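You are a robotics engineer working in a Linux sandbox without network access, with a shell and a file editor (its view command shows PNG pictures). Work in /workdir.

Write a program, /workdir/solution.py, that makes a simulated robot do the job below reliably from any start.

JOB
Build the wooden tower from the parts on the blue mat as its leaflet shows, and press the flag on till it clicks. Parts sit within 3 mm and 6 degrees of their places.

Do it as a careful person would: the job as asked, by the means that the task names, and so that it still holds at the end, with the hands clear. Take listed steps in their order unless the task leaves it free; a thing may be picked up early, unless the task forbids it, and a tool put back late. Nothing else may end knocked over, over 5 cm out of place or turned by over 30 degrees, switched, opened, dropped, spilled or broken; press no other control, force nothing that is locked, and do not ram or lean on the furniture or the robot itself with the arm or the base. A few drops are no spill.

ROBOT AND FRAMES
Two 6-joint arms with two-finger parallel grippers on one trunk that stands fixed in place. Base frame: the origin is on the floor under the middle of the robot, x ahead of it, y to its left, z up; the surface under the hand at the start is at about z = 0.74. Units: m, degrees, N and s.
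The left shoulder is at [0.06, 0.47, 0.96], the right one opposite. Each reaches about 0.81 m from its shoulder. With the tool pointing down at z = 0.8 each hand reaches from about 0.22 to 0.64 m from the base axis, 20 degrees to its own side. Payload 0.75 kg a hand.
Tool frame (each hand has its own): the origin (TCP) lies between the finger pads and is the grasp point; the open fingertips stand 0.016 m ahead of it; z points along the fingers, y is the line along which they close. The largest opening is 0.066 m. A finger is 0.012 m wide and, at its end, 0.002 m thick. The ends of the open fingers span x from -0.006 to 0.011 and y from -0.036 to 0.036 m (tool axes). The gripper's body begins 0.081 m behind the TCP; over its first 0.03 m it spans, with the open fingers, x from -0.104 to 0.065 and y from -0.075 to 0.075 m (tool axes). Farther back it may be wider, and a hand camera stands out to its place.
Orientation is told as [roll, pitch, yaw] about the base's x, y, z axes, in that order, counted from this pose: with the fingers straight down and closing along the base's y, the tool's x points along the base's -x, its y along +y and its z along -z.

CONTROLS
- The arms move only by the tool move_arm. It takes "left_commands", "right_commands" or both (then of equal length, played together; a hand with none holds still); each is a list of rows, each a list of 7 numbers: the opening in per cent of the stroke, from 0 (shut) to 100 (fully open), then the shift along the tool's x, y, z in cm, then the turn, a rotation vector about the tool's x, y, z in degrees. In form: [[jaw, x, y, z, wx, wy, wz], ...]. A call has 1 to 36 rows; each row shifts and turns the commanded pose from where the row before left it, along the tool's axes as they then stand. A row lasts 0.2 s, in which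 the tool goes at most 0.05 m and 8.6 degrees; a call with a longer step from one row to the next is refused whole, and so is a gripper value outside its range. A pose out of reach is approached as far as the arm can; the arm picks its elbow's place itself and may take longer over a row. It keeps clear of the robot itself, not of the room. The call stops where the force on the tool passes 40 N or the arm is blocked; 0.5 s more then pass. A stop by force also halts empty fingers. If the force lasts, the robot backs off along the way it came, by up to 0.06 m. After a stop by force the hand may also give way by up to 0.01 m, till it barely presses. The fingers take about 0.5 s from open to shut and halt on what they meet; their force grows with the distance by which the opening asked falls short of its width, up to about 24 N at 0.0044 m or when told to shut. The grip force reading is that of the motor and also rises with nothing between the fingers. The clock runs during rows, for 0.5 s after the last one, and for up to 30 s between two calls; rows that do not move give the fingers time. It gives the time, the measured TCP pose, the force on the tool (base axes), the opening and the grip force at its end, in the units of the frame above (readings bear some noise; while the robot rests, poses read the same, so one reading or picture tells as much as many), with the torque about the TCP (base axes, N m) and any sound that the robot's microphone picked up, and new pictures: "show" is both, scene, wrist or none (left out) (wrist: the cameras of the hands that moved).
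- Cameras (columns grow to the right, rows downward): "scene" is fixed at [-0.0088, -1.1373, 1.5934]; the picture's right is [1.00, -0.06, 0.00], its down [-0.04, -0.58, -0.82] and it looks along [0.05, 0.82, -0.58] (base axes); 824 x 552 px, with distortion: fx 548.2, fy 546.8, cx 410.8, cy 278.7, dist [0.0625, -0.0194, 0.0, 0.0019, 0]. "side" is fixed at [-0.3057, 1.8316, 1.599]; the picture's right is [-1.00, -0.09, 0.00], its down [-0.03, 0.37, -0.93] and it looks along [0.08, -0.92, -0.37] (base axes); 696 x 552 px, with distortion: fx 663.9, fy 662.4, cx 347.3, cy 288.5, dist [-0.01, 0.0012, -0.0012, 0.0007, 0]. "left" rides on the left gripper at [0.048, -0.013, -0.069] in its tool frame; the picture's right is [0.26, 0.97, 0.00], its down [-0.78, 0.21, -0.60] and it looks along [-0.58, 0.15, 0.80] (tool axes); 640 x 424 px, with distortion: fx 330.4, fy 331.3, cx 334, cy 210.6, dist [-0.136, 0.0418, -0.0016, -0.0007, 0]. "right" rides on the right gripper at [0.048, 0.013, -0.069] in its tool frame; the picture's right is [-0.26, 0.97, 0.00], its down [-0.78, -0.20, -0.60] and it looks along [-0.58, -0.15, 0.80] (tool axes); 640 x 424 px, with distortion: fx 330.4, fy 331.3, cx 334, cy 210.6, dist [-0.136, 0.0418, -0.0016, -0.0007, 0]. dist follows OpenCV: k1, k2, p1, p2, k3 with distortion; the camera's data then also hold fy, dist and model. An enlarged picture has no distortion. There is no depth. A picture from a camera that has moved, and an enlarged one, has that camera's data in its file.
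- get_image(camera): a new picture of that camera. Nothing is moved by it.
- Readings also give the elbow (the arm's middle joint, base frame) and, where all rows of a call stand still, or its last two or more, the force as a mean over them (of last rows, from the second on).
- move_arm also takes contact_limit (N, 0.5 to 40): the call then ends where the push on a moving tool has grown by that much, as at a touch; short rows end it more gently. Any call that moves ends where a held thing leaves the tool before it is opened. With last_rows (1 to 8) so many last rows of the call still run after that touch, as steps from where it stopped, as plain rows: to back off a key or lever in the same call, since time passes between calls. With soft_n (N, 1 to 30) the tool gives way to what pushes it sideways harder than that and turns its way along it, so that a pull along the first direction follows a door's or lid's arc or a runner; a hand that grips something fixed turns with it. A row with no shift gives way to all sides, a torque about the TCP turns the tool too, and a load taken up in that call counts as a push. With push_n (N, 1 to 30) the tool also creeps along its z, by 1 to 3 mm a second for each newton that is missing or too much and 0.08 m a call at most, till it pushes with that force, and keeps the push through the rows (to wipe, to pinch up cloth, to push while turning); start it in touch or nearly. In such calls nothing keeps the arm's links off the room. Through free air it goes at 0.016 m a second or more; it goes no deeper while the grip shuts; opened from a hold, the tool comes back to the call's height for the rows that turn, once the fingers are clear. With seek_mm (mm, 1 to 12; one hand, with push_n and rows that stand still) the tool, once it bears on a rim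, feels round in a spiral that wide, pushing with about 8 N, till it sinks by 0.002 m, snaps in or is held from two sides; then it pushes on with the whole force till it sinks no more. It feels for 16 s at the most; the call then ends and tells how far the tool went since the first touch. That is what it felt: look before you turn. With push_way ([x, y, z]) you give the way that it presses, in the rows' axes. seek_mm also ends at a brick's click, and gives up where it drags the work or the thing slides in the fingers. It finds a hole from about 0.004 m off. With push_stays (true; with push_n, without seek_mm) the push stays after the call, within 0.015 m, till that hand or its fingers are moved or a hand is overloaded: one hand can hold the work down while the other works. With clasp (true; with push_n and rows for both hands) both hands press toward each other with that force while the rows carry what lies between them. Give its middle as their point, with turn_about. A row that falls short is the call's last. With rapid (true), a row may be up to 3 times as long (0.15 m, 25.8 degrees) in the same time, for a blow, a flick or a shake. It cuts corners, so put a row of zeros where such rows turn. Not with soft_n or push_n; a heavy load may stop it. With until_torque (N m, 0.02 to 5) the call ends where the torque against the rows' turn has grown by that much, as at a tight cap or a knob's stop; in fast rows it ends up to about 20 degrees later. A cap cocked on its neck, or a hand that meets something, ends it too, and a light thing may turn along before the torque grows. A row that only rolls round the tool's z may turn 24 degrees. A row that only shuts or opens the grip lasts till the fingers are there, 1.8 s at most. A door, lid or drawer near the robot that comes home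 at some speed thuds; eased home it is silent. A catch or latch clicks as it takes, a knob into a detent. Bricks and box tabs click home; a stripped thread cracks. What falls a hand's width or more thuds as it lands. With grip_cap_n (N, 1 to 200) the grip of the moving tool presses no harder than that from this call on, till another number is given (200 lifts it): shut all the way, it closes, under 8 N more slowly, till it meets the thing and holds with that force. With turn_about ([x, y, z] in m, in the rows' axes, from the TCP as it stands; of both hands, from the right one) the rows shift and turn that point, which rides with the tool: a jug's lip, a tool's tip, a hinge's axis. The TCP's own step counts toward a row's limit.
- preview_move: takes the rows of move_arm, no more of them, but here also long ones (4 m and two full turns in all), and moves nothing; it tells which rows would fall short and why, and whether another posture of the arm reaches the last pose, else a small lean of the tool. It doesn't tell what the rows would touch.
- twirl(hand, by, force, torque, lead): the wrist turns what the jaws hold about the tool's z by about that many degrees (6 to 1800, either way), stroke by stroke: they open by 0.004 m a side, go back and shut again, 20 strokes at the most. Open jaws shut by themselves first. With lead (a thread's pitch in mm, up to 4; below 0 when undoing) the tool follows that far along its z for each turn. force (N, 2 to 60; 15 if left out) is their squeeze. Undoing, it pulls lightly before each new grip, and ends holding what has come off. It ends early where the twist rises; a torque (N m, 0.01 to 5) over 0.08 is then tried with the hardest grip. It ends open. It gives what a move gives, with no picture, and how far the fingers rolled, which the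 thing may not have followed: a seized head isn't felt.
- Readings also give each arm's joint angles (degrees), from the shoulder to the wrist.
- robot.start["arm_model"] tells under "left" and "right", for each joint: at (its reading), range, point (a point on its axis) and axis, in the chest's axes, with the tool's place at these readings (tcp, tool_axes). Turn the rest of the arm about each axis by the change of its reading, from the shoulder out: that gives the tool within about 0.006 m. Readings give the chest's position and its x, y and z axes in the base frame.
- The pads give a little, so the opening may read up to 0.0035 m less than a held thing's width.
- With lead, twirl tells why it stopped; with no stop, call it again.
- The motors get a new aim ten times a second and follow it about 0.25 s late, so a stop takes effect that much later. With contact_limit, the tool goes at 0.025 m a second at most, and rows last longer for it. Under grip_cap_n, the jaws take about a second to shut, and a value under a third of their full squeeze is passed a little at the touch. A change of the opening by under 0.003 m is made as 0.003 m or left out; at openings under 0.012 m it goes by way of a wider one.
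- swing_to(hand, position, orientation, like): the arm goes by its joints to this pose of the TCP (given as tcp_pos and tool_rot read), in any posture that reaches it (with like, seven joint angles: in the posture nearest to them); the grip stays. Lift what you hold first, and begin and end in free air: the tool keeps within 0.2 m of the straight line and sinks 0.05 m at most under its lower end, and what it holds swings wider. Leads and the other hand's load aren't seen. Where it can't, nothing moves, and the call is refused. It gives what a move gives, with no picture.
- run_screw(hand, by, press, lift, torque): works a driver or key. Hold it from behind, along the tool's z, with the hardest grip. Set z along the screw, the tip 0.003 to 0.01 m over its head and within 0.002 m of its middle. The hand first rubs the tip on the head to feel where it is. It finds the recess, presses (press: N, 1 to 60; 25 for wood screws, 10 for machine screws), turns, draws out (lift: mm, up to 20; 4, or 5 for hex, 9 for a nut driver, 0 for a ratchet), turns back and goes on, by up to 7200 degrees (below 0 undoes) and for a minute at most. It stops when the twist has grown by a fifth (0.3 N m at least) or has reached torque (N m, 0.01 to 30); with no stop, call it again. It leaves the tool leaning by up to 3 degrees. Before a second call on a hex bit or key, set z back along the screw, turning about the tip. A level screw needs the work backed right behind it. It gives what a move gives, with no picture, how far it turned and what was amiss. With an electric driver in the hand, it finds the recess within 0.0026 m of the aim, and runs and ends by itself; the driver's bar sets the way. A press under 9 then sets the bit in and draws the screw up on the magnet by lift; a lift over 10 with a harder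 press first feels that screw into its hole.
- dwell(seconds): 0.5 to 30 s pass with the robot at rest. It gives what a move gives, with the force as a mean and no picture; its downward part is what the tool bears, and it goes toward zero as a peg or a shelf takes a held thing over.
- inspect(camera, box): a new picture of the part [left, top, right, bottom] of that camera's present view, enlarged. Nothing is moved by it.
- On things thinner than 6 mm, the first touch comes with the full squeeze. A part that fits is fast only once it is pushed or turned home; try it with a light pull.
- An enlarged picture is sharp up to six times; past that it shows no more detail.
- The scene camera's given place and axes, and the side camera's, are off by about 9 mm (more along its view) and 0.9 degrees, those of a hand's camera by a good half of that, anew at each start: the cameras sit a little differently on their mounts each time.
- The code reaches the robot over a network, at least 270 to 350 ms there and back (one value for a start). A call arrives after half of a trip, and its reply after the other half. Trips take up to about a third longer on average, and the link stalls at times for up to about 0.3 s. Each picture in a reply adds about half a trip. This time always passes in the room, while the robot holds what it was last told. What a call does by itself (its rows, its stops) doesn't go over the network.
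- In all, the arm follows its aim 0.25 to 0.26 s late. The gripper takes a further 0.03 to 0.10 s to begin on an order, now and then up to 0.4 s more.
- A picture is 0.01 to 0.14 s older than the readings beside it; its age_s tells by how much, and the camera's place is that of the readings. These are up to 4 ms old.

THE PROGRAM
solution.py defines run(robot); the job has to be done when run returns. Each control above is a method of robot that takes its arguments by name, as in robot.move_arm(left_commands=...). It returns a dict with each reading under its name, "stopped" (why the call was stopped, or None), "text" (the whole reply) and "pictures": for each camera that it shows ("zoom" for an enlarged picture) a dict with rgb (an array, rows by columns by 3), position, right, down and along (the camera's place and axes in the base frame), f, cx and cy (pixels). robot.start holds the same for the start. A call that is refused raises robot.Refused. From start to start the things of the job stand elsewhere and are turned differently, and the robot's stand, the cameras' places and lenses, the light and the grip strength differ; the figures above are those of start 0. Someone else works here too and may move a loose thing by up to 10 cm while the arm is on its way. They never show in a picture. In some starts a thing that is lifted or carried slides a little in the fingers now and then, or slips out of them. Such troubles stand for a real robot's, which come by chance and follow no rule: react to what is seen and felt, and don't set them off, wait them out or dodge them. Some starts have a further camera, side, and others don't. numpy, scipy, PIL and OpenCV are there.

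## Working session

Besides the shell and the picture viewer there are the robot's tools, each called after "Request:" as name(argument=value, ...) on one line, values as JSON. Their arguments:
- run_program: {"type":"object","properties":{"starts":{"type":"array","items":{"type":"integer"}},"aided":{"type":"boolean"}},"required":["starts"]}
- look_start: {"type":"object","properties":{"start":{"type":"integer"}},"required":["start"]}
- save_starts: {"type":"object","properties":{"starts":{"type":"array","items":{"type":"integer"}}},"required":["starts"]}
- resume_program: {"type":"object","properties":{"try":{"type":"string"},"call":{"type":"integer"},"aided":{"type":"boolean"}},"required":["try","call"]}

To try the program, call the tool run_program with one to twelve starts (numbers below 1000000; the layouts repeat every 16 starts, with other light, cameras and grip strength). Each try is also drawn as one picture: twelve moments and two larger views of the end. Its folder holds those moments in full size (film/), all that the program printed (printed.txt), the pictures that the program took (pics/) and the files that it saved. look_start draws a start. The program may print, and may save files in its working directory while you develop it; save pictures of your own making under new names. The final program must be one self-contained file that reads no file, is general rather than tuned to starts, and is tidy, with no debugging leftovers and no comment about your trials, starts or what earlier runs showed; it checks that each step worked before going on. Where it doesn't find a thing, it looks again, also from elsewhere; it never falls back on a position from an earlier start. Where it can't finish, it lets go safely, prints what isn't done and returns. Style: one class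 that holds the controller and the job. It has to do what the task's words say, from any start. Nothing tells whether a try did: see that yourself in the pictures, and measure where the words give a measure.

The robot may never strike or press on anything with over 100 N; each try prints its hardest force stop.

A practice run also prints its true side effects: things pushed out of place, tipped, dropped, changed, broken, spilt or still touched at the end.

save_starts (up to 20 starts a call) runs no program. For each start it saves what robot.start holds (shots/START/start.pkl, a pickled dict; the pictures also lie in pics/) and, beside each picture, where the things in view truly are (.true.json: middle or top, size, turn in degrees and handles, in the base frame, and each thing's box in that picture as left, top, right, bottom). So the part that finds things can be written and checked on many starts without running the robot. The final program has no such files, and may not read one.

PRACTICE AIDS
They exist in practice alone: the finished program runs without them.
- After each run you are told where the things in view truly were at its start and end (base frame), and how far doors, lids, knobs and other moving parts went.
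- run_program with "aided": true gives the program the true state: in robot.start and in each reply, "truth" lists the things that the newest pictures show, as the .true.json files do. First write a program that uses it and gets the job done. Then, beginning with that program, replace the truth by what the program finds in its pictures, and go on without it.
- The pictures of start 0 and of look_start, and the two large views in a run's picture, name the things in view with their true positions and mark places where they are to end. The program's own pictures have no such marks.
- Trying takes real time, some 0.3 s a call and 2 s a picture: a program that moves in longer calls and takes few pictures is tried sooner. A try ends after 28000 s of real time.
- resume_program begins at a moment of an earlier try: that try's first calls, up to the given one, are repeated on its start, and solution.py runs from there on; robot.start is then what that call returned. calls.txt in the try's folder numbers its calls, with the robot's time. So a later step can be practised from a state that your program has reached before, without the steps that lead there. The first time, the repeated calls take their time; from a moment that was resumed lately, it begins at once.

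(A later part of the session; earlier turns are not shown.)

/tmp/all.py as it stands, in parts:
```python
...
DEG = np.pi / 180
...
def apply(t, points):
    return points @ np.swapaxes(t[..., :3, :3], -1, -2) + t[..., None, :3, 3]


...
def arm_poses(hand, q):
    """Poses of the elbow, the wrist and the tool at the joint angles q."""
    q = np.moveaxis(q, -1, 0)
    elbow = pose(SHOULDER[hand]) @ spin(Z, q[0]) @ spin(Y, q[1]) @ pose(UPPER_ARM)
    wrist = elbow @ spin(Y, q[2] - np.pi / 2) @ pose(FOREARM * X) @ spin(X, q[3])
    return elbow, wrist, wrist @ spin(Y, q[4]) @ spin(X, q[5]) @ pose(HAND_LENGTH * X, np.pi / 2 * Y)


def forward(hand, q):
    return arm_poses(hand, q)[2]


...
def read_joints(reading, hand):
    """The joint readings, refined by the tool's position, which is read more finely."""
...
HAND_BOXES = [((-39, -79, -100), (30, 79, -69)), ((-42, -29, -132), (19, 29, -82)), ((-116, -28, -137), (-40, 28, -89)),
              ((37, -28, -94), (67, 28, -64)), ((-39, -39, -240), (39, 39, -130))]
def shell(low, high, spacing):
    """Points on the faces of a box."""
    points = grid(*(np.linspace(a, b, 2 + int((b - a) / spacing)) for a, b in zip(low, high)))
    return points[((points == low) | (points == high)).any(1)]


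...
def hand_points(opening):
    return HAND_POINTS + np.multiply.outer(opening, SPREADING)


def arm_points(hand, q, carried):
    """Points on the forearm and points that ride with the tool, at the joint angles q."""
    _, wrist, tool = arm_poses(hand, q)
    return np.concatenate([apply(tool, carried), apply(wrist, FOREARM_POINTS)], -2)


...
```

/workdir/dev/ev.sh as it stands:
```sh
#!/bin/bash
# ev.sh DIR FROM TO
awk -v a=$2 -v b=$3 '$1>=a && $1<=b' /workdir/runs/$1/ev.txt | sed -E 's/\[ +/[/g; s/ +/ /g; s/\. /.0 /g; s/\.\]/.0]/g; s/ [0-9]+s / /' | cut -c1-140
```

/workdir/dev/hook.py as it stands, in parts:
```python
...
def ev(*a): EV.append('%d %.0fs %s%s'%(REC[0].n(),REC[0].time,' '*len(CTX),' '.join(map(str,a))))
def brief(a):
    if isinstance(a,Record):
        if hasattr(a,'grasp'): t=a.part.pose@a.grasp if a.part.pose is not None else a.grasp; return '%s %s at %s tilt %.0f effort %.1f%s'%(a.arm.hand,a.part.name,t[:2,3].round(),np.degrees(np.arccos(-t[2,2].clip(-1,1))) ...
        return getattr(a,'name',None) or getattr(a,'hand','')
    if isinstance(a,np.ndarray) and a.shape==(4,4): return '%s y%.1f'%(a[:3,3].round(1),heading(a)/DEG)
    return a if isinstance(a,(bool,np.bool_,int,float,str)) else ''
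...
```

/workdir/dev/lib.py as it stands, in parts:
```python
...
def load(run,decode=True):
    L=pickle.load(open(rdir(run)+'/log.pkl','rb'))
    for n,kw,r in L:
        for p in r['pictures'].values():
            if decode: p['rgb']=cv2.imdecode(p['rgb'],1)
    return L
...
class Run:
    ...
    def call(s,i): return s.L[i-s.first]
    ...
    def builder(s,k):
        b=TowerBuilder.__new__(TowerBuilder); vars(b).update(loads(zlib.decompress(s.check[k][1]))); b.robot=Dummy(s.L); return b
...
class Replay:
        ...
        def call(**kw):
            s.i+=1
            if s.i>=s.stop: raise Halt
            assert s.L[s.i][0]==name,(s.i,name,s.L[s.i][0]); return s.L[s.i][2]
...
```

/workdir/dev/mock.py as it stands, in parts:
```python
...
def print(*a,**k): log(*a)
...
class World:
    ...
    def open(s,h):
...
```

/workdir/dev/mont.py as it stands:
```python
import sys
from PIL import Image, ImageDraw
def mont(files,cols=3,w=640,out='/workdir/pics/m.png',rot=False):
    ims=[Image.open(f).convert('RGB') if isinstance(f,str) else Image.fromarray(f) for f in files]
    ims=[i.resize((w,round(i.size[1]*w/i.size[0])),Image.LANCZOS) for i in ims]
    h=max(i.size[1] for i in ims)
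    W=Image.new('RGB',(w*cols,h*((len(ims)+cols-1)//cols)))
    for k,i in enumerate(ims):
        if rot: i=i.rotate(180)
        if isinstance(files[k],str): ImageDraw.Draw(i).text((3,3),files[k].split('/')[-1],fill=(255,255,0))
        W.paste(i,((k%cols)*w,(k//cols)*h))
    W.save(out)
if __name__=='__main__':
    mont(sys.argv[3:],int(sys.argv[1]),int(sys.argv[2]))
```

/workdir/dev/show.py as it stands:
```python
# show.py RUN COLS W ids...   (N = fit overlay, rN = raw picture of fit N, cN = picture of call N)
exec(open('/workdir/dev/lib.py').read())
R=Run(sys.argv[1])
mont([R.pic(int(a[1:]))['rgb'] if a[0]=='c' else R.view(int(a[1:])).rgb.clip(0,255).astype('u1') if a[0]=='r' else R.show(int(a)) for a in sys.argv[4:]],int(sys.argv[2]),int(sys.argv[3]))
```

```bash
cd /workdir; cat > /tmp/a.py <<'E'
exec(open('/workdir/dev/lib.py').read())
R=Run('22.38')
print(R.L[206][2]['text'])
for m in R.moves:
    if 199<=m[5]<=227 and m[0]=='left': print(m[5],'goal',(m[2][-1]/DEG).round(1),'aim',(m[3]/DEG).round(1),'q',(m[4]/DEG).round(1), 'min elbow %.1f'%(m[2][:,2].min()/DEG),R.L[m[5]][2]['text'].split('\n')[0][:60])
E
python3 /tmp/a.py
```

```text
time: 525.1
left_tcp_pos: [0.3122, 0.0846, 0.8422]
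left_tool_rot: [-26.3, 40.8, 155.6]
left_wrist_force: [1.3, -1.4, 2.7]
left_ft_torque: [0.13, 0.06, 0.11]
left_width: 0.0234
left_grip_force: 32.9
left_joint angles: [75.4, 32.4, 0.0, 100.3, -56.8, 61.4, -83.9]
left_elbow: [0.1129, 0.2661, 1.1811]
left hand out of reach, approached as far as the arm can: row 23 (row 23: the arm would meet the robot's body; short by 0.022 m and 0.0 degrees)
right_tcp_pos: [0.3503, -0.463, 1.0782]
right_tool_rot: [4.0, 0.7, -2.6]
right_wrist_force: [0.8, 0.3, -0.5]
right_ft_torque: [0.03, -0.03, 0.01]
right_width: 0.0203
right_grip_force: 0.2
right_joint angles: [-1.3, -12.6, 0.0, 100.3, 4.0, 92.9, 1.4]
right_elbow: [0.053, -0.4701, 1.266]
left joints allow a turn about the tool's z of: [90.0, 0.0]
chest position: [0.0002, -0.0, 0.9598]
chest axes: [[1.0, 0.0, 0.0], [0.0, 1.0, 0.0], [0.0, 0.0, 1.0]]
201 goal [-34.6  57.1  55.3  41.7  32.3 156.4] aim [-34.3  56.2  55.2  41.9  32.2 156.1] q [-34.6  57.3  54.8  41.7  32.7 156.5] min elbow 54.5 time: 513.9
203 goal [-33.9  62.8  47.1  39.4  33.6 159.2] aim [-33.6  61.8  46.2  39.4  33.5 159.5] q [-33.9  62.6  46.9  39.5  33.5 159.5] min elbow 47.1 time: 516.4
204 goal [-33.6  66.2  41.9  37.8  34.9 161.3] aim [-33.2  65.2  41.1  37.7  34.8 161.6] q [-33.7  65.8  42.6  38.1  34.6 160.8] min elbow 41.9 time: 518.2
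206 goal [-75.7  34.6 100.8  58.   59.7  81.5] aim [-75.3  34.  100.9  58.2  59.7  81.2] q [-75.4  32.4 100.4  56.7  61.4  83.9] min elbow 41.8 time: 525.1
208 goal [-75.6  36.7 100.6  58.7  58.5  79.7] aim [-75.6  36.2 100.8  59.1  58.4  79.3] q [-75.8  32.6 100.4  56.9  61.7  83.8] min elbow 100.5 time: 527.8
209 goal [-75.6  38.3 100.5  59.4  57.6  78.3] aim [-75.3  38.   99.9  59.8  57.4  77.9] q [-75.8  32.7 100.4  57.1  61.1  83.5] min elbow 100.5 time: 530.8
211 goal [-79.1  29.9  99.3  54.6  65.6  84.8] aim [-79.1  28.   98.6  54.6  65.7  85.1] q [-79.3  25.4  96.8  52.8  70.4  90.7] min elbow 99.3 time: 534.5
213 goal [-69.2   7.7 107.2  19.7  41.8 -29. ] aim [-68.9   6.1 107.3  19.6  41.4 -29.5] q [-70.    5.1 101.8  18.3  49.4 -26.4] min elbow 97.0 time: 543.1
215 goal [ -2.5 -11.9 100.8   6.5  90.4   0.5] aim [ -2.1 -12.9 100.    6.5  90.4   0.8] q [ -3.1 -11.8  91.4   6.9  99.    1.1] min elbow 100.8 time: 578.8
219 goal [-69.5   9.6  87.7  11.2  80.1 -67.1] aim [-69.6   9.4  87.   11.3  79.7 -67.7] q [-70.2   9.9  79.   11.9  88.6 -66.5] min elbow 87.7 time: 623.4
221 goal [-53.2 -17.9 124.    3.8  58.5  10.9] aim [-52.7 -18.8 124.2   3.5  57.9  11.1] q [-54.1 -19.7 116.8   4.5  67.   10. ] min elbow 80.3 time: 636.8
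223 goal [ -76.2   37.6   48.8   19.9  100.  -116.3] aim [ -76.1   37.1   48.3   20.1   99.9 -117. ] q [ -76.6   41.3   34.2   21.9  110.7 -112.7] min elbow 48.8 time: 650.2
225 goal [-74.8  22.4  69.   11.5  87.8 -86.8] aim [-74.1  20.6  69.3  11.3  87.2 -86.5] q [ -76.7   48.5   14.5   24.3  121.3 -107.8] min elbow 36.4 time: 659.6
227 goal [-65.2  -8.1 109.2  11.5  77.2 -78.1] aim [-64.5  -9.3 109.7  11.1  76.5 -77.7] q [ -76.7   49.    13.7   24.4  121.8 -107.7] min elbow 16.6 time: 674.1
```

```bash
cd /workdir; cat > /tmp/a.py <<'E'
exec(open('/workdir/dev/lib.py').read())
import collections,re
C=collections.Counter()
for d in sorted(glob.glob('runs/02[12]_*')):
    L=load(d,False); n=0
    for i,(nm,kw,r) in enumerate(L):
        for l in r['text'].split('\n'):
            key=l.split(':')[0]
            if re.match(r'(left|right)_|time|chest',key): continue
            C[re.sub(r'[-\d.]+','#',key)[:70]]+=1
            if 'out of reach' in l:
                n+=1
                if n<=3:
                    h=l.split()[0]; q=read_joints(r,h); e,w,t=arm_poses(h,q); print(d[5:],i,l[l.find('('):][:110],'wrist',w[:3,3].round(),'tcp',t[:3,3].round(),(q/DEG).round())
print(C); print([k for k in L[5][2].keys()],[k for k in L[3][2].keys()])
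E
python3 /tmp/a.py
```

```text
021_start21 577 (row 3: joint 5 at its end (1 is at the shoulder); short by 0.008 m and 0.0 degrees) wrist [ 405.    1. 1115.] tcp [343. -58. 934.] [ 54.  59.  21.   5. 124.   6.]
021_start21 615 (row 26: the arm would meet the robot's body; short by 0.005 m and 3.0 degrees) wrist [ 194. -110.  975.] tcp [ 280. -159.  801.] [ 70.  26. 113. -38.  53. -30.]
021_start21 617 (row 6: the arm would meet the robot's body; short by 0.005 m and 1.0 degrees) wrist [ 208. -116.  964.] tcp [ 294. -162.  790.] [ 67.  28. 113. -40.  50. -27.]
022_start36 758 (row 22: the arm would meet the robot's body; short by 0.006 m and 2.0 degrees) wrist [ 217. -125.  975.] tcp [ 310. -166.  802.] [ 65.  26. 114. -42.  48. -56.]
022_start36 760 (row 4: the arm would meet the robot's body; short by 0.007 m and 1.0 degrees) wrist [ 224. -127.  967.] tcp [ 315. -167.  794.] [ 65.  27. 114. -43.  47. -54.]
022_start36 761 (row 8: the arm would meet the robot's body; short by 0.006 m and 1.0 degrees) wrist [ 226. -128.  964.] tcp [ 319. -166.  792.] [ 64.  28. 114. -44.  46. -52.]
022_start38 206 (row 23: the arm would meet the robot's body; short by 0.022 m and 0.0 degrees) wrist [169.  52. 978.] tcp [312.  85. 842.] [-75.  32. 100.  57.  61.  84.]
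022_start38 208 (row 4: the arm would meet the robot's body; short by 0.006 m and 0.0 degrees) wrist [166.  52. 976.] tcp [310.  84. 841.] [-76.  33. 100.  57.  62.  84.]
022_start38 209 (row 11: the arm would meet the robot's body; short by 0.004 m and 0.0 degrees) wrist [166.  51. 975.] tcp [310.  82. 839.] [-76.  33. 100.  57.  61.  83.]
022_start40 620 (row 3: the arm would meet the robot's body; short by 0.004 m and 0.0 degrees) wrist [ 224. -130.  968.] tcp [ 308. -175.  792.] [ 64.  27. 114. -40.  48. -60.]
022_start40 621 (row 4: the arm would meet the robot's body; short by 0.003 m and 0.0 degrees) wrist [ 227. -131.  966.] tcp [ 311. -175.  790.] [ 64.  27. 114. -40.  47. -61.]
022_start41 631 (row 2: the arm would meet the robot's body; short by 0.003 m and 0.0 degrees) wrist [ 228. -122.  967.] tcp [ 282. -145.  776.] [ 64.  28. 112. -26.  42. -71.]
Counter({"right joints allow a turn about the tool's z of": 5250, "left joints allow a turn about the tool's z of": 4806, '# times; it has an f, cx and cy of its own': 3786, 'stops so far': 120, 'taken': 97, 'right hand out of reach, approached as far as the arm can': 27, 'heard': 16, 'stopped in row # (right hand)': 10, 'stopped in row # (left hand)': 5, 'left hand out of reach, approached as far as the arm can': 5})
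['stopped', 'text', 'taken', 'truth', 'pictures'] ['stopped', 'text', 'time', 'left_tcp_pos', 'left_tool_rot', 'left_wrist_force', 'left_ft_torque', 'left_width', 'left_grip_force', 'left_joint angles', 'left_elbow', 'right_tcp_pos', 'right_tool_rot', 'right_wrist_force', 'right_ft_torque', 'right_width', 'right_grip_force', 'right_joint angles', 'right_elbow', "right joints allow a turn about the tool's z of", 'chest position', 'chest axes', 'truth', 'pictures']
```

```bash
cd /workdir; cat > /tmp/a.py <<'E'
exec(open('/workdir/dev/lib.py').read())
for h,q in (('right',[70,26,113,-38,53,-30]),('right',[67,28,113,-40,50,-27]),('right',[65,26,114,-42,48,-56]),('right',[64,28,114,-44,46,-52]),('right',[64,28,112,-26,42,-71]),('left',[-76,33,100,57,61,83])):
    q=np.array(q)*DEG; e,w,t=arm_poses(h,q); print(h,'elbow',e[:3,3].round(),'wrist',w[:3,3].round())
    for k,bx in enumerate(HAND_BOXES):
        p=apply(t,shell(*bx,16)); print('   box',k,p[p[:,0].argmin()].round(),end='')
    print()
E
python3 /tmp/a.py; ls start0/pics
```

```text
right elbow [ 123. -296. 1203.] wrist [ 191. -111.  977.]
   box 0 [ 155. -155.  856.]   box 1 [ 178. -114.  893.]   box 2 [140. -57. 864.]   box 3 [ 234. -182.  896.]   box 4 [125. -96. 986.]
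right elbow [ 136. -292. 1197.] wrist [ 209. -118.  964.]
   box 0 [ 174. -157.  841.]   box 1 [ 197. -118.  879.]   box 2 [163. -59. 852.]   box 3 [ 250. -188.  881.]   box 4 [ 144. -100.  972.]
right elbow [ 138. -302. 1203.] wrist [ 220. -127.  974.]
   box 0 [ 199. -201.  865.]   box 1 [ 205. -149.  893.]   box 2 [ 147. -117.  860.]   box 3 [ 283. -189.  899.]   box 4 [ 154. -137.  988.]
right elbow [ 145. -296. 1197.] wrist [ 226. -130.  960.]
   box 0 [ 204. -201.  850.]   box 1 [ 212. -150.  879.]   box 2 [ 155. -114.  846.]   box 3 [ 288. -192.  885.]   box 4 [ 160. -138.  973.]
right elbow [ 145. -296. 1197.] wrist [ 229. -122.  967.]
   box 0 [ 189. -189.  859.]   box 1 [ 199. -139.  889.]   box 2 [ 134. -107.  872.]   box 3 [ 278. -175.  876.]   box 4 [ 168. -137.  993.]
left elbow [ 112.  263. 1179.] wrist [165.  50. 974.]
   box 0 [201.   3. 855.]   box 1 [182.  46. 891.]   box 2 [127.  69. 846.]   box 3 [263.  28. 918.]   box 4 [105.  19. 963.]
000_left.json
000_left.png
000_right.json
000_right.png
000_scene.json
000_scene.png
000_side.json
000_side.png
```

View /workdir/start0/pics/000_scene.png

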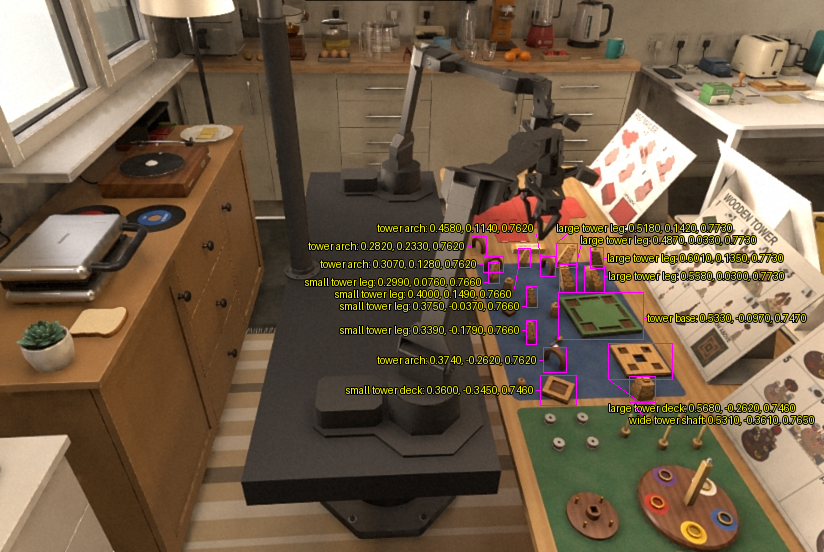

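```bash
cd /workdir; cat > /tmp/a.py <<'E'
exec(open('/workdir/dev/lib.py').read())
c=json.load(open('start0/pics/000_scene.json')); 
for px in ((499,470),(243,481),(436,171),(306,172)):
    d=np.array(c['along'])+np.array(c['right'])*(px[0]-410.8)/548.2+np.array(c['down'])*(px[1]-278.7)/546.8; p=np.array(c['position'])*1e3
    print((p+d*(833-p[2])/d[2]).round())
import re
for d in ['021_start21','022_start36','022_start38','022_start40','022_start41']:
    L=load('runs/'+d,False)
    for i,(nm,kw,r) in enumerate(L):
        for l in r['text'].split('\n'):
            if "robot's body" in l:
                h=l.split()[0]; q=read_joints(r,h); P=arm_points(h,q,hand_points(30))
                print(d[9:],i,[int(P[P[:,0]<x0,2].min(initial=999)) for x0 in (150,170,190,210,230)],end=' | ')
# how near have free moves come
print(); out=[]
for d in sorted(glob.glob('runs/022_*')):
    R=Run(d)
    for m in R.moves:
        if "robot's body" not in R.L[m[5]][2]['text']:
            P=arm_points(m[0],m[2],hand_points(30)).reshape(-1,3); out.append((P[P[:,0]<190,2].min(initial=999),d[-2:],m[5]))
print([(int(a),b,c) for a,b,c in sorted(out)[:40]])
E
python3 /tmp/a.py
```

```text
[ 168. -605.  833.]
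[-239. -599.  833.]
[185. 557. 833.]
[-247.  577.  833.]
21 615 [852, 821, 821, 821, 812] | 21 617 [959, 842, 810, 810, 810] | 21 619 [963, 843, 801, 801, 801] | 21 641 [961, 835, 813, 813, 810] | 36 758 [860, 819, 819, 819, 819] | 36 760 [999, 822, 811, 811, 811] | 36 761 [999, 829, 808, 808, 808] | 36 806 [999, 825, 814, 814, 814] | 36 807 [999, 831, 810, 810, 810] | 36 1011 [848, 820, 820, 820, 820] | 36 1013 [848, 829, 811, 811, 811] | 36 1014 [957, 825, 806, 806, 806] | 36 1215 [999, 999, 829, 827, 827] | 38 206 [833, 817, 817, 817, 817] | 38 208 [831, 815, 815, 815, 815] | 38 209 [830, 814, 814, 814, 814] | 40 620 [857, 815, 814, 814, 814] | 40 621 [856, 813, 813, 812, 812] | 41 631 [827, 827, 827, 827, 817] | 
[(750, '36', 1018), (750, '36', 1015), (750, '36', 1016), (750, '36', 1017), (776, '36', 1021), (777, '36', 945), (777, '36', 946), (777, '36', 947), (777, '36', 948), (777, '36', 949), (778, '36', 970), (778, '36', 968), (778, '36', 969), (778, '36', 971), (778, '36', 972), (778, '36', 832), (778, '36', 830), (778, '36', 834), (778, '36', 831), (778, '36', 833), (778, '36', 762), (778, '36', 763), (778, '36', 765), (778, '36', 764), (778, '36', 808), (778, '36', 809), (778, '36', 810), (778, '36', 811), (787, '36', 944), (787, '36', 967), (787, '36', 829), (793, '36', 528), (794, '40', 624), (794, '40', 623), (794, '40', 625), (794, '40', 622), (797, '36', 530), (805, '36', 527), (806, '36', 942), (806, '36', 330)]
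```

```bash
cd /workdir; n=$(grep -n "pick .* flag" runs/022_start47/ev.txt | head -1 | cut -d: -f2 | cut -d' ' -f1); dev/ev.sh 022_start47 $n 9999 | sed 's/mv miss//' | cut -c1-120 | head -70
```

```text
677 #522 examine search base sc 0.75 seen 0.47 [0.6 0.4 -0.3 -0.4 0.7 -0.1]
677 CHECKPOINT 37 built 19 missing []
677 pick right flag at [525.0 -300.0] tilt 31 effort 6.1
678  [2.3 -0.3 4.0 0.1 -0.5 -0.0 ] F [-5.3, -3.3, 2.7] w 23.8
679 #528 check search flag sc 0.81 seen 1.00 [-3.2 -3.1 -0.9 1.0 -0.1 1.1]
680  [1.1 0.3 1.6 0.1 -0.1 -0.1] F [12.4, 8.7, -4.8] w 23.8
681 #529 check search flag sc 0.82 seen 1.00 [0.0 0.2 0.1 0.1 -0.0 -0.0 ]
682  [2.0 0.4 1.3 0.0 -0.3 -0.0 ] F [2.3, 1.5, 2.7] w 23.8
683  [1.4 0.4 0.8 0.0 -0.3 -0.1] F [-0.9, 0.7, 2.3] w 23.8
684  [0.3 -0.5 0.0 -0.1 -0.0 0.0 ] F [4.6, 3.0, -2.8] w 23.8
685 seat right flag 
685 sight right flag [0.0 0.0 271.0] y180.0
688 #530 check_held refit flag sc 0.80 seen 0.92 [-0.4 0.1 0.3 0.7 -0.5 -0.2]
688 #531 sight search base sc 0.70 seen 0.11 [1.3 1.0 0.1 0.0 0.2 0.1]
688 #532 sight search dome sc 0.75 seen 0.82 [0.0 -0.1 0.1 0.1 -0.0 -0.0 ]
688 -> [368.3 0.9 1011.2] y-179.6
688 insert right [368.3 0.9 1011.2] y-179.6 6
689  [0.3 1.1 -0.4 -0.0 0.2 -0.1] F [10.7, 8.7, 0.6] w 13.0
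690  [-0.7 0.0 -0.5 0.0 0.1 -0.2] F [0.0, 0.0, 2.8] w 13.0
691  [0.1 -0.2 0.5 0.1 0.2 -0.1] F [-0.9, 2.2, 3.2] w 13.0
692  [-0.3 0.3 1.1 0.2 0.2 0.1] F [1.8, 1.3, 4.1] w 13.0
693  [-0.8 1.0 1.9 0.6 0.2 0.1] F [2.6, 2.2, 4.9] w 13.0
693 -> True
693 press right [368.3 0.9 1011.2] y-179.6
706 -> False
707 sight right flag [0.0 0.0 271.0] y180.0
709 #533 check_held refit flag sc 0.80 seen 0.94 [2.5 -0.1 -1.8 4.1 1.2 -2.2]
709 #534 sight search base sc 0.73 seen 0.11 [0.4 0.9 -0.3 0.6 0.0 0.9]
709 #535 sight search dome sc 0.78 seen 0.97 [0.0 -0.2 0.3 0.0 -0.0 0.0 ]
709 -> [368.0 -1.0 1010.9] y-178.7
709 insert right [368.0 -1.0 1010.9] y-178.7 6
710  [-1.2 0.1 -0.4 -0.0 0.1 0.1] F [11.4, 7.6, 0.3] w 13.0
711  [-0.3 -0.9 1.1 0.2 0.1 -0.1] F [0.3, 0.7, 3.7] w 13.0
712  [0.2 -0.2 -0.1 0.3 0.1 0.1] F [0.3, 0.4, 3.4] w 13.0
713  [-0.5 -0.1 -0.1 0.3 0.2 0.2] F [1.8, 1.4, 3.3] w 13.0
714  [-0.2 -0.0 2.4 0.4 0.1 0.1] F [0.2, 0.7, 4.8] w 13.0
714 -> True
714 press right [368.0 -1.0 1010.9] y-178.7
727 -> False
728 sight right flag [0.0 0.0 271.0] y90.0
731 #536 check_held refit flag sc 0.78 seen 0.96 [0.5 0.2 -1.4 1.3 0.6 -0.1]
731 #537 sight search base sc 0.69 seen 0.12 [-0.3 -2.8 0.8 0.1 0.0 -0.1]
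731 #538 sight search dome sc 0.73 seen 0.85 [-0.2 -0.2 0.3 0.1 0.1 0.0 ]
731 -> [367.4 -1.3 1012.1] y91.3
731 insert right [367.4 -1.3 1012.1] y91.3 6
732  [0.8 -0.4 0.7 -0.0 -0.6 0.2] F [-1.4, -10.0, -2.8] w 13.0
733  [0.0 0.2 1.0 0.2 -0.3 0.3] F [0.4, 1.2, 4.0] w 13.0
734  [-0.0 0.5 1.0 0.2 -0.3 0.3] F [0.5, 1.7, 4.0] w 13.0
735  [0.0 0.1 1.2 -0.0 -0.3 0.5] F [-0.2, 1.4, 4.3] w 13.0
736  [0.5 0.4 2.9 0.0 -0.6 0.5] F [0.5, 2.5, 5.1] w 13.0
736 -> True
736 press right [367.4 -1.3 1012.1] y91.3
749 -> False
750 sight right flag [0.0 0.0 271.0] y90.0
752 #539 check_held refit flag sc 0.78 seen 0.97 [0.1 -0.4 -0.3 -0.6 0.3 -1.7]
752 #540 sight search base sc 0.66 seen 0.15 [-2.0 0.0 0.9 0.2 0.4 -0.6]
752 #541 sight search dome sc 0.75 seen 1.00 [-0.1 -0.1 0.3 -0.0 0.0 0.0 ]
752 -> [367.1 -1.8 1012.2] y90.7
752 insert right [367.1 -1.8 1012.2] y90.7 6
753  [1.1 -0.6 1.6 0.1 -0.2 0.1] F [1.3, 0.1, -4.4] w 13.0
754  [0.5 0.0 0.7 -0.1 -0.2 0.3] F [1.0, 1.1, 4.3] w 13.0
755  [0.4 0.4 0.2 -0.1 -0.2 0.3] F [0.6, 1.2, 3.0] w 13.0
756  [0.2 0.2 -0.2 -0.1 -0.2 0.4] F [0.3, 1.0, 3.9] w 13.0
757  [0.8 0.6 3.4 0.0 -0.7 0.4] F [0.3, 2.2, 5.8] w 13.0
757 -> True
757 press right [367.1 -1.8 1012.2] y90.7
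770 -> False
771 RAISE RuntimeError('the flag does not go in')
771 CHECKPOINT 38 built 19 missing []
771 put_aside right
```

```bash
cd /workdir; n=$(grep -n "pick .* flag" runs/022_start34/ev.txt | head -1 | cut -d: -f2 | cut -d' ' -f1); dev/ev.sh 022_start34 $n 9999 | sed 's/mv miss//' | cut -c1-120 | head -50
```

```text
682 #501 examine search base sc 0.73 seen 0.44 [-1.5 -0.1 -0.4 -0.4 0.2 0.1]
682 CHECKPOINT 37 built 19 missing []
682 pick right flag at [325.0 -268.0] tilt 30 effort 8.5
683  [-1.0 -0.2 -4.2 -0.1 -0.0 0.1] F [2.1, 1.0, 3.4] w 24.0
684 #507 check search flag sc 0.82 seen 1.00 [-3.3 5.5 5.1 0.2 0.0 0.2]
685  [1.1 -1.2 -0.5 0.2 -0.2 0.0 ] F [6.8, 2.0, -5.9] w 24.0
686 #508 check search flag sc 0.82 seen 1.00 [0.3 -0.4 0.0 -0.0 -0.0 -0.1]
687  [0.5 -0.2 -0.4 0.2 -0.1 0.2] F [2.8, -0.4, 3.5] w 24.0
688  [-0.4 1.1 0.1 0.3 -0.1 0.2] F [2.0, -1.8, 6.1] w 23.8
689 seat right flag 
689 sight right flag [0.0 0.0 271.0] y0.0
692 #509 check_held refit flag sc 0.78 seen 0.95 [-0.5 -0.9 -0.4 0.9 0.1 -0.7]
692 #510 sight search base sc 0.63 seen 0.08 [-1.0 -0.5 2.3 -0.5 -0.0 -0.2]
692 #511 sight search dome sc 0.72 seen 0.84 [0.0 0.1 0.0 0.1 -0.0 0.0 ]
692 -> [406.5 26.2 1013.4] y93.9
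692 insert right [406.5 26.2 1013.4] y93.9 6
693  [-0.2 1.5 1.0 0.2 -0.3 0.1] F [-3.5, -8.8, -0.8] w 13.0
694  [-0.1 1.5 3.3 0.4 -0.4 0.1] F [-0.3, 0.6, 3.7] w 13.0
695  [-0.1 1.1 0.9 0.2 -0.1 0.0 ] F [-1.6, -2.5, 1.6] w 13.0
696  [-0.5 0.5 0.3 0.1 -0.0 -0.0 ] F [3.3, 12.2, -1.4] w 13.0
697  [-0.7 0.1 1.1 0.2 -0.0 0.1] F [-1.0, -0.4, 3.4] w 13.0
698  [-0.6 -0.3 1.1 0.2 -0.2 0.1] F [-0.2, 1.4, 3.5] w 13.0
698 -> True
698 press right [406.5 26.2 1013.4] y93.9
711 !! [] stopped in row 3 (right hand): the force on the tool passed its limit at 40 N (the readings are from after the
711 anchor right
712 RAISE RuntimeError('stopped in row 3 (right hand): the force on the tool passed its limit at 40 N (the readings are 
712 CHECKPOINT 38 built 19 missing []
712 put_aside right
713 RAISE LookupError('there is no room for the flag')
713 put_aside right
714 RAISE LookupError('there is no room for the flag')
```

```bash
cd /workdir; cat > dev/press.py <<'E'
exec(open('/workdir/dev/lib.py').read())
for run in sys.argv[1:]:
    R=Run(run); ev=open(R.dir+'/ev.txt').read().split('\n'); b=R.builder(len(R.check)-1)
    for l in [l for l in ev if ' press ' in l][:2]:
        w=l.split(); i0=int(w[0]); h=w[3]; arm=b.arms[h]; goal=np.array([float(x) for x in l[l.find('[')+1:l.find(']')].split()])
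        ih=[f for f in R.fits if f.ctx=='check_held' and f.i<=i0][-1].r.pose; out=[]
        for i in range(i0,i0+14):
            r=R.call(i)[2]
            if h+'_tcp_pos' not in r: break
            t=forward(h,read_joints(r,h)+arm.error); p=(t@ih)[:3,3]-goal
            out.append('%.1f,%.1f,%.1f/%.0f%s'%(*p,r[h+'_wrist_force'][2],'*' if r.get('heard') else ''))
            if r.get('heard') or r['stopped']: break
        print(run,h,'tilt %.0f'%np.degrees(np.arccos(-t[2,2])),' '.join(out))
E
python3 dev/press.py 22.32 22.35 22.37 22.40 22.43 22.34 22.47; python3 dev/show.py 22.47 3 520 530 r533 533 r536 r539 c771 2>&1 | tail -1
```

```text
22.32 right tilt 49 0.0,1.5,0.6/6 0.5,0.3,0.1/2 0.6,0.1,-0.1/6 0.8,-0.6,-0.8/10 1.7,-1.0,-1.9/11*
22.35 right tilt 48 -1.2,0.6,0.4/2 -0.7,-1.1,0.3/0 0.2,-1.5,-0.1/6 0.4,-1.6,-0.4/9 1.1,-1.9,-0.8/12 2.1,-2.2,-1.5/18 1.3,-2.3,-5.2/15*
22.37 right tilt 59 -0.5,1.3,0.7/4 0.3,0.2,-0.0/3 1.1,-0.0,0.1/7 1.3,-1.5,-1.4/8*
22.40 right tilt 49 1.3,1.5,-0.1/6 -0.7,0.1,-0.3/1 -1.1,0.4,-0.4/8 -1.1,0.0,-0.7/9 -1.3,-0.0,-1.2/12 -1.9,0.2,-1.7/16 -3.0,0.6,-2.9/15*
22.43 left tilt 59 1.0,0.0,-1.3/7 -0.4,1.1,-1.7/4 -0.8,0.8,-1.9/8 -1.3,-0.3,-2.6/12 -2.3,0.1,-4.6/13*
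22.34 right tilt 59 -0.6,-0.3,-1.9/4 -0.9,-0.8,-3.5/1 -1.1,-0.7,-3.8/7 -0.8,-0.2,-4.0/10 -1.0,-0.6,-4.4/11 -1.1,-0.4,-4.6/14 -1.9,0.2,-5.3/19 -1.7,-0.1,-5.4/17 -1.7,0.0,-5.6/21 -1.7,-0.1,-5.7/25 -1.5,0.2,-6.0/28 -1.6,0.3,-6.3/31 -1.7,0.1,-6.4/32 -1.5,-0.1,-5.3/1
22.47 right tilt 59 -0.9,1.1,-1.1/5 -0.2,0.0,-1.7/4 -0.5,-0.7,-1.9/6 -0.0,-1.3,-2.2/10 0.1,-1.6,-3.0/13 0.7,-2.4,-4.2/17 0.1,-2.5,-4.3/18 0.3,-1.4,-4.8/23 0.2,-1.4,-5.1/25 0.1,-1.5,-5.3/28 -0.2,-1.7,-5.3/31 -0.2,-1.9,-5.4/33 0.0,-1.9,-5.6/38 -0.6,-1.7,-4.1/-2
22.47 right tilt 58 -0.3,0.0,-0.6/5 -0.6,-0.5,-1.2/4 -0.3,-0.4,-1.4/7 -0.4,-0.5,-1.6/10 -0.4,-0.7,-1.7/13 -0.5,-0.5,-1.9/15 -0.7,-0.8,-1.8/16 -0.6,-0.8,-1.9/22 -0.7,-0.9,-2.0/23 -0.6,-0.8,-2.0/27 -0.7,-0.8,-2.1/31 -0.6,-0.8,-2.3/33 -0.5,-0.7,-2.3/37 -0.8,-0.4,-1.0/-1
IndexError: list index out of range
```

```bash
cd /workdir; python3 dev/show.py 22.47 3 520 r530 r533 r536 r539; python3 - <<'E'
from PIL import Image
import glob
print(sorted(glob.glob('/workdir/runs/022_start47/film/*'))[-3:])
E
```

```text
['/workdir/runs/022_start47/film/09_1686s.png', '/workdir/runs/022_start47/film/10_2138s.png', '/workdir/runs/022_start47/film/11_2582s.png']
```

View /workdir/pics/m.png

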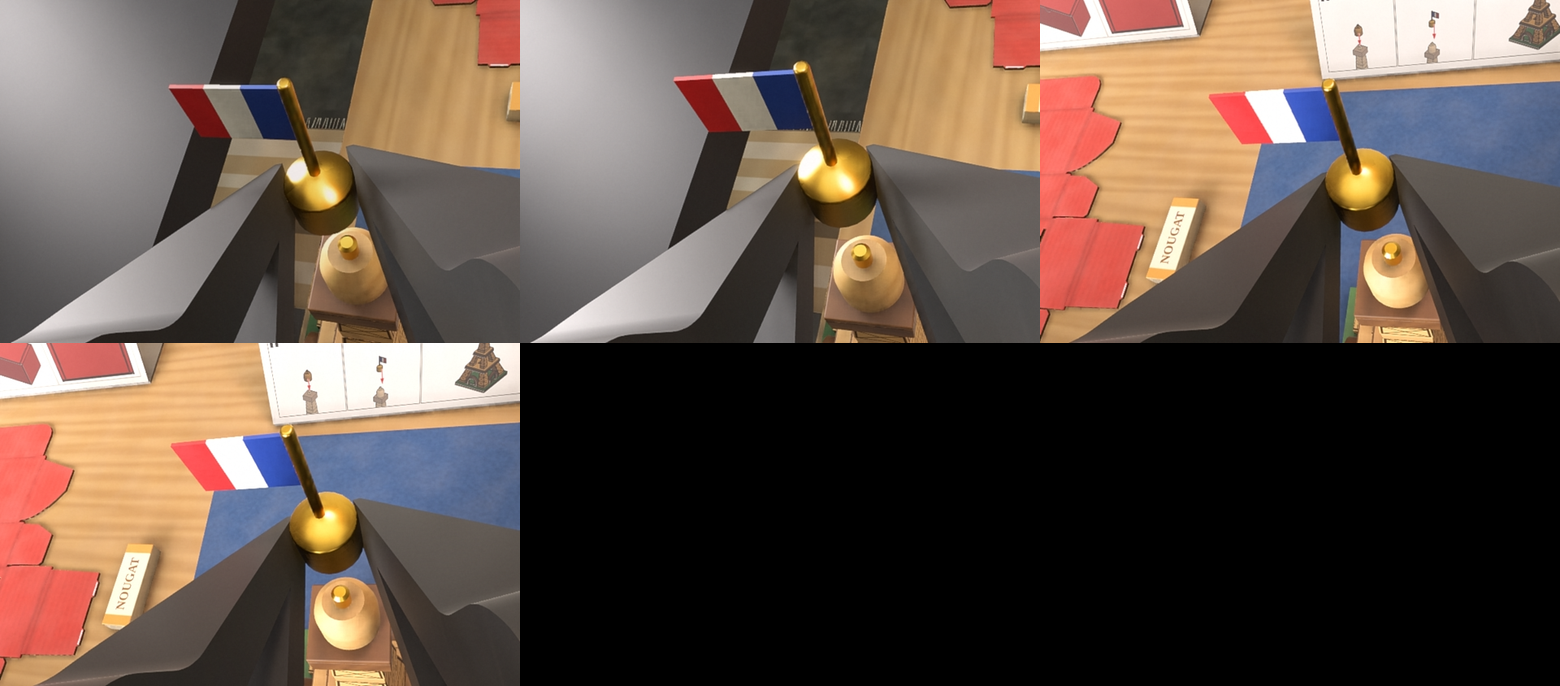

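```bash
cd /workdir; for s in 32 33 34 35 36 37 40 41 43 47; do echo $s $(grep -E "pick .*(dome|flag)|set_down|sight.* (dome|flag) \[" runs/022_start$s/ev.txt | awk '/dome/{f=1} f' | head -7 | sed -E 's/^[0-9]+ [0-9]+s +//; s/\[ *0\. +0\. +2..\.\]//; s/\. /,/; s/ +/ /g; s/effort/e/; s/right/R/; s/left/L/' | tr '\n' ';'); done; n=$(grep -n "RAISE.*cannot be seated" runs/022_start41/ev.txt | head -1 | cut -d: -f2 | cut -d' ' -f1); dev/ev.sh 022_start41 $((n-6)) 9999 | grep -v "examine\|mv miss" | cut -c1-120 | head -60
```

```text
32 pick R dome at [ 290,-319.] tilt 20 e 2.2;sight R dome y-90.0;pick R flag at [ 412,-185.] tilt 0 e 10.9 ->stop;set_down R [ 326.6 -136.4 747,] y6.8;pick R flag at [ 334,-148.] tilt 40 e 5.4;sight R flag y180.0;
33 pick L dome at [328, 6.] tilt 0 e 0.7;set_down L [410,190. 740.] y-160.0;set_down L [472.3 217.4 761,] y132.4;set_down L [527.1 118.1 761,] y-69.5;set_down L [456.1 135.7 745.1] y80.0;set_down L [470,170. 740.] y100.0;set_down L [448.5 108.5 746.2] y-3.8;
34 pick R dome at [ 484,-121.] tilt 30 e 4.6;sight R dome y0.0;pick R flag at [ 325,-268.] tilt 30 e 8.5;sight R flag y0.0;
35 pick R dome at [ 359,-375.] tilt 20 e 2.2;sight R dome y180.0;pick R flag at [ 645,-195.] tilt 40 e 6.2;sight R flag y180.0;
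36 pick R dome at [ 340,-208.] tilt 31 e 3.3;set_down R [ 340,-200. 740.] y60.0;pick R dome at [ 329,-196.] tilt 30 e 3.3;pick R dome at [ 342,-193.] tilt 30 e 3.5;pick R dome at [ 329,-195.] tilt 30 e 4.2;pick R dome at [ 329,-196.] tilt 30 e 3.3;pick R dome at [ 334,-200.] tilt 30 e 3.5;
37 pick R dome at [ 406,-217.] tilt 20 e 2.4;sight R dome y-90.0;pick R flag at [ 453,-302.] tilt 31 e 6.1;sight R flag y90.0;
40 pick R dome at [ 274,-363.] tilt 30 e 3.4;sight R dome y90.0;pick R flag at [ 254,-150.] tilt 40 e 5.5;sight R flag y0.0;
41 pick R dome at [ 565,-297.] tilt 20 e 2.6;set_down R [ 290,-150. 740.] y-80.0;pick R dome at [ 293,-134.] tilt 20 e 2.5;pick R dome at [ 292,-135.] tilt 20 e 2.6;pick R dome at [ 329,-149.] tilt 20 e 3.5;pick L dome at [456,108.] tilt 14 e 16.2 ->stop;set_down L [380.5 244.6 749.5] y74.6;
43 pick R dome at [ 333,-112.] tilt 20 e 2.4;sight R dome y0.0;pick L flag at [370,151.] tilt 10 e 11.7 ->stop;set_down L [432, 194.9 747. ] y-76.6;pick L flag at [419,186.] tilt 31 e 6.1;sight L flag y90.0;
47 pick R dome at [ 381,-212.] tilt 20 e 2.3;sight R dome y180.0;pick R flag at [ 525,-300.] tilt 31 e 6.1;sight R flag y180.0;sight R flag y180.0;sight R flag y90.0;sight R flag y90.0;
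620 find_hole right
624 #468 find_hole search dome sc 0.38 seen 0.98 [0.1 5.9 -0.2 0.7 -0.5 -2.1]
624 #469 find_hole fit dome sc 0.84 seen 1.00 [0.1 2.7 0.3 -0.6 12.2 0.5]
624 #470 find_hole fit dome sc 0.83 seen 1.00 [0.1 2.7 0.3 -0.4 26.4 0.6]
624 #471 find_hole fit dome sc 0.54 seen 1.00 [0.0 2.9 0.2 -0.6 0.5 0.0 ]
624 #472 find_hole fit dome sc 0.60 seen 1.00 [0.2 2.9 0.1 -0.3 -1.4 0.9]
624 #473 find_hole fit dome sc 0.82 seen 1.00 [0.2 2.7 0.2 -0.9 -16.1 0.6]
624 #474 find_hole fit dome sc 0.83 seen 1.00 [0.2 2.8 0.2 -0.9 -1.9 0.7]
625 seat right dome 
625 RAISE RuntimeError('the dome cannot be seated as it is held')
625 CHECKPOINT 35 built 18 missing []
625 put_aside right
626 set_down right [290.0 -150.0 740.0] y-80.0
629 #475 check_held refit dome sc 0.81 seen 0.88 [-2.1 -0.2 2.4 0.4 0.4 0.2]
631 release right
634 #476 check search dome sc 0.45 seen 1.00 [4.9 2.9 0.8 0.1 1.5 0.6]
634 RAISE RuntimeError('the dome is not where it was')
634 CHECKPOINT 36 built 18 missing ['dome']
634 audit
646 CHECKPOINT 37 built 18 missing ['dome']
646 find_missing
649 CHECKPOINT 38 built 18 missing []
649 pick right dome at [293.0 -134.0] tilt 20 effort 2.5
651 #524 check search dome sc 0.85 seen 1.00 [-1.2 -0.5 1.6 0.3 -0.0 -0.1]
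660 RAISE RuntimeError('the fingers have missed the dome')
660 CHECKPOINT 39 built 18 missing []
660 audit
672 CHECKPOINT 40 built 18 missing []
672 pick right dome at [292.0 -135.0] tilt 20 effort 2.6
674 #567 check search dome sc 0.13 seen 1.00 [3.7 -0.3 0.4 -0.1 -0.0 0.4]
674 RAISE RuntimeError('the dome is not where it was')
674 CHECKPOINT 41 built 18 missing ['dome']
674 audit
686 CHECKPOINT 42 built 18 missing ['dome']
686 find_missing
689 CHECKPOINT 43 built 18 missing []
689 pick right dome at [329.0 -149.0] tilt 20 effort 3.5
691 #615 check search dome sc 0.81 seen 1.00 [-1.0 -1.1 0.9 0.1 0.1 0.3]
698 find_hole right
699 !! ['heard: thud'] stopped in row 32 (right hand): the held thing left the tool; the commanded pose is now the measu
699 anchor right
700 RAISE RuntimeError('the dome has slipped out')
700 CHECKPOINT 44 built 18 missing ['dome']
700 audit
712 CHECKPOINT 45 built 18 missing ['dome']
712 find_missing
718 CHECKPOINT 46 built 18 missing []
718 pick left dome at [456.0 108.0] tilt 14 effort 16.2 ->stop
721 #665 check search dome sc 0.78 seen 1.00 [2.6 -0.2 -1.2 0.4 -0.2 -0.2]
724 set_down left [380.5 244.6 749.5] y74.6
726 #666 check_held refit dome sc 0.76 seen 0.95 [0.2 0.1 -1.0 0.3 -0.0 -0.1]
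728 release left
731 #667 check search dome sc 0.79 seen 1.00 [0.6 -2.2 0.7 0.2 -0.5 -0.5]
731 CHECKPOINT 47 built 18 missing []
731 pick left dome at [369.0 233.0] tilt 32 effort 9.3
733 #668 check search dome sc 0.80 seen 1.00 [-0.0 -0.4 0.2 -0.6 -0.0 0.1]
739 find_hole left
742 #669 find_hole search dome sc 0.59 seen 1.00 [-0.6 2.6 0.4 0.0 -0.4 0.9]
742 #670 find_hole fit dome sc 0.57 seen 1.00 [1.7 -6.5 -0.9 0.7 -1.3 -1.2]
742 #671 find_hole fit dome sc 0.60 seen 1.00 [1.7 -6.5 -0.9 -1.3 5.4 -1.4]
```

```bash
cd /workdir; n=$(grep -n "pick .* flag" runs/022_start33/ev.txt | head -1 | cut -d: -f2 | cut -d' ' -f1); dev/ev.sh 022_start33 $n 9999 | grep -v "examine\|mv miss" | cut -c1-110 | head -40; echo; for s in 33 35 36 39 40; do echo == $s; grep -E "RAISE|heard: thud" runs/022_start$s/ev.txt | grep -v "missed the dome" | cut -c1-90 | sed -E 's/ +/ /g; s/RuntimeError//'| head -12; done
```

```text
859 CHECKPOINT 52 built 19 missing []
859 pick right flag at [386.0 -232.0] tilt 40 effort 5.6
861 #602 check search flag sc 0.79 seen 0.15 [-3.0 -0.7 2.6 1.2 1.1 -0.9]
863 #603 check search flag sc 0.00 seen 0.00 [0.8 -0.2 0.1 0.1 -0.0 -0.1]
863 RAISE RuntimeError('the flag is not where it was')
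863 CHECKPOINT 53 built 19 missing ['flag']
863 audit
875 CHECKPOINT 54 built 19 missing ['flag']
875 find_missing
878 CHECKPOINT 55 built 19 missing []
878 pick right flag at [388.0 -230.0] tilt 31 effort 6.8
880 #652 check search flag sc 0.82 seen 0.68 [-2.8 -2.8 2.1 0.8 -3.0 0.6]
885 seat right flag 
885 sight right flag [0.0 0.0 271.0] y180.0
888 #653 check_held refit flag sc 0.80 seen 0.94 [-0.3 0.1 0.0 -0.1 0.1 0.1]
888 #654 sight search base sc 0.71 seen 0.10 [1.2 1.0 0.5 0.3 0.2 -0.2]
888 #655 sight search dome sc 0.73 seen 0.81 [-0.0 0.0 0.0 -0.0 0.1 -0.0 ]
888 -> [367.0 -4.6 1011.6] y179.6
888 insert right [367.0 -4.6 1011.6] y179.6 6
897 -> True
897 press right [367.0 -4.6 1011.6] y179.6
909 -> False
910 sight right flag [0.0 0.0 271.0] y180.0
912 #656 check_held refit flag sc 0.81 seen 0.98 [5.2 -0.0 -5.6 7.3 5.4 -4.1]
912 #657 sight search base sc 0.73 seen 0.09 [0.1 -2.2 1.0 0.1 0.2 1.3]
912 #658 sight search dome sc 0.75 seen 1.00 [-0.0 0.1 -0.2 0.0 0.0 -0.1]
912 -> [367.2 -5.9 1011.8] y-179.1
912 insert right [367.2 -5.9 1011.8] y-179.1 6
917 -> True
917 press right [367.2 -5.9 1011.8] y-179.1
929 -> False
930 sight right flag [0.0 0.0 271.0] y180.0
932 #659 check_held refit flag sc 0.80 seen 0.98 [-0.4 -0.2 -1.7 0.3 7.4 -1.3]
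932 #660 sight search base sc 0.68 seen 0.30 [-0.3 -0.4 0.7 -0.1 0.3 -0.9]
932 #661 sight search dome sc 0.71 seen 1.00 [0.0 0.0 -0.1 -0.1 -0.0 0.0 ]
932 -> [367.3 -5.7 1011.6] y-180.0
932 insert right [367.3 -5.7 1011.6] y-180.0 6
937 -> True
937 press right [367.3 -5.7 1011.6] y-180.0
948 !! ['heard: thud'] stopped in row 3 (right hand): the held thing left the tool; the commanded pose is now 

== 33
223 635s RAISE ('the large leg has slipped out')
270 837s RAISE ('the large leg is not where it was')
383 1297s RAISE ('the arch has slipped out')
404 1420s RAISE ('the arch is not where it was')
863 3274s RAISE ('the flag is not where it was')
948 3529s !! ['heard: thud'] stopped in row 3 (right hand): the held thing left the tool
949 3530s RAISE ('the flag has slipped out')
== 35
553 1626s RAISE ('the wide shaft is not where it was')
== 36
391 1010s RAISE ('the large deck has slipped out')
737 2463s RAISE ('the dome cannot be seated as it is held')
1081 4674s RAISE ('the dome is not where it was')
1216 5547s RAISE ('the dome is not where it was')
1220 5593s RAISE Refused('row 1 steps farther than a row can; nothing moved')
1220 5593s RAISE Refused('row 1 steps farther than a row can; nothing moved')
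1220 5593s RAISE Refused('row 1 steps farther than a row can; nothing moved')
== 39
248 579s RAISE ('the large leg is not where it was')
326 754s RAISE ('the large leg has slipped out')
344 875s RAISE ('the large leg has slipped out')
381 1052s RAISE ('the large leg is not where it was')
633 2052s !! ['heard: thud'] stopped in row 11 (right hand): the held thing left the too
634 2053s RAISE ('the wide shaft has slipped out')
== 40
628 2020s RAISE ('the fingers have missed the narrow shaft')
733 2341s RAISE ('the tower is not where it was')
735 2348s !! ['heard: thud'] stopped in row 8 (right hand): the held thing left the tool
736 2349s RAISE ('the narrow shaft has slipped out')
```

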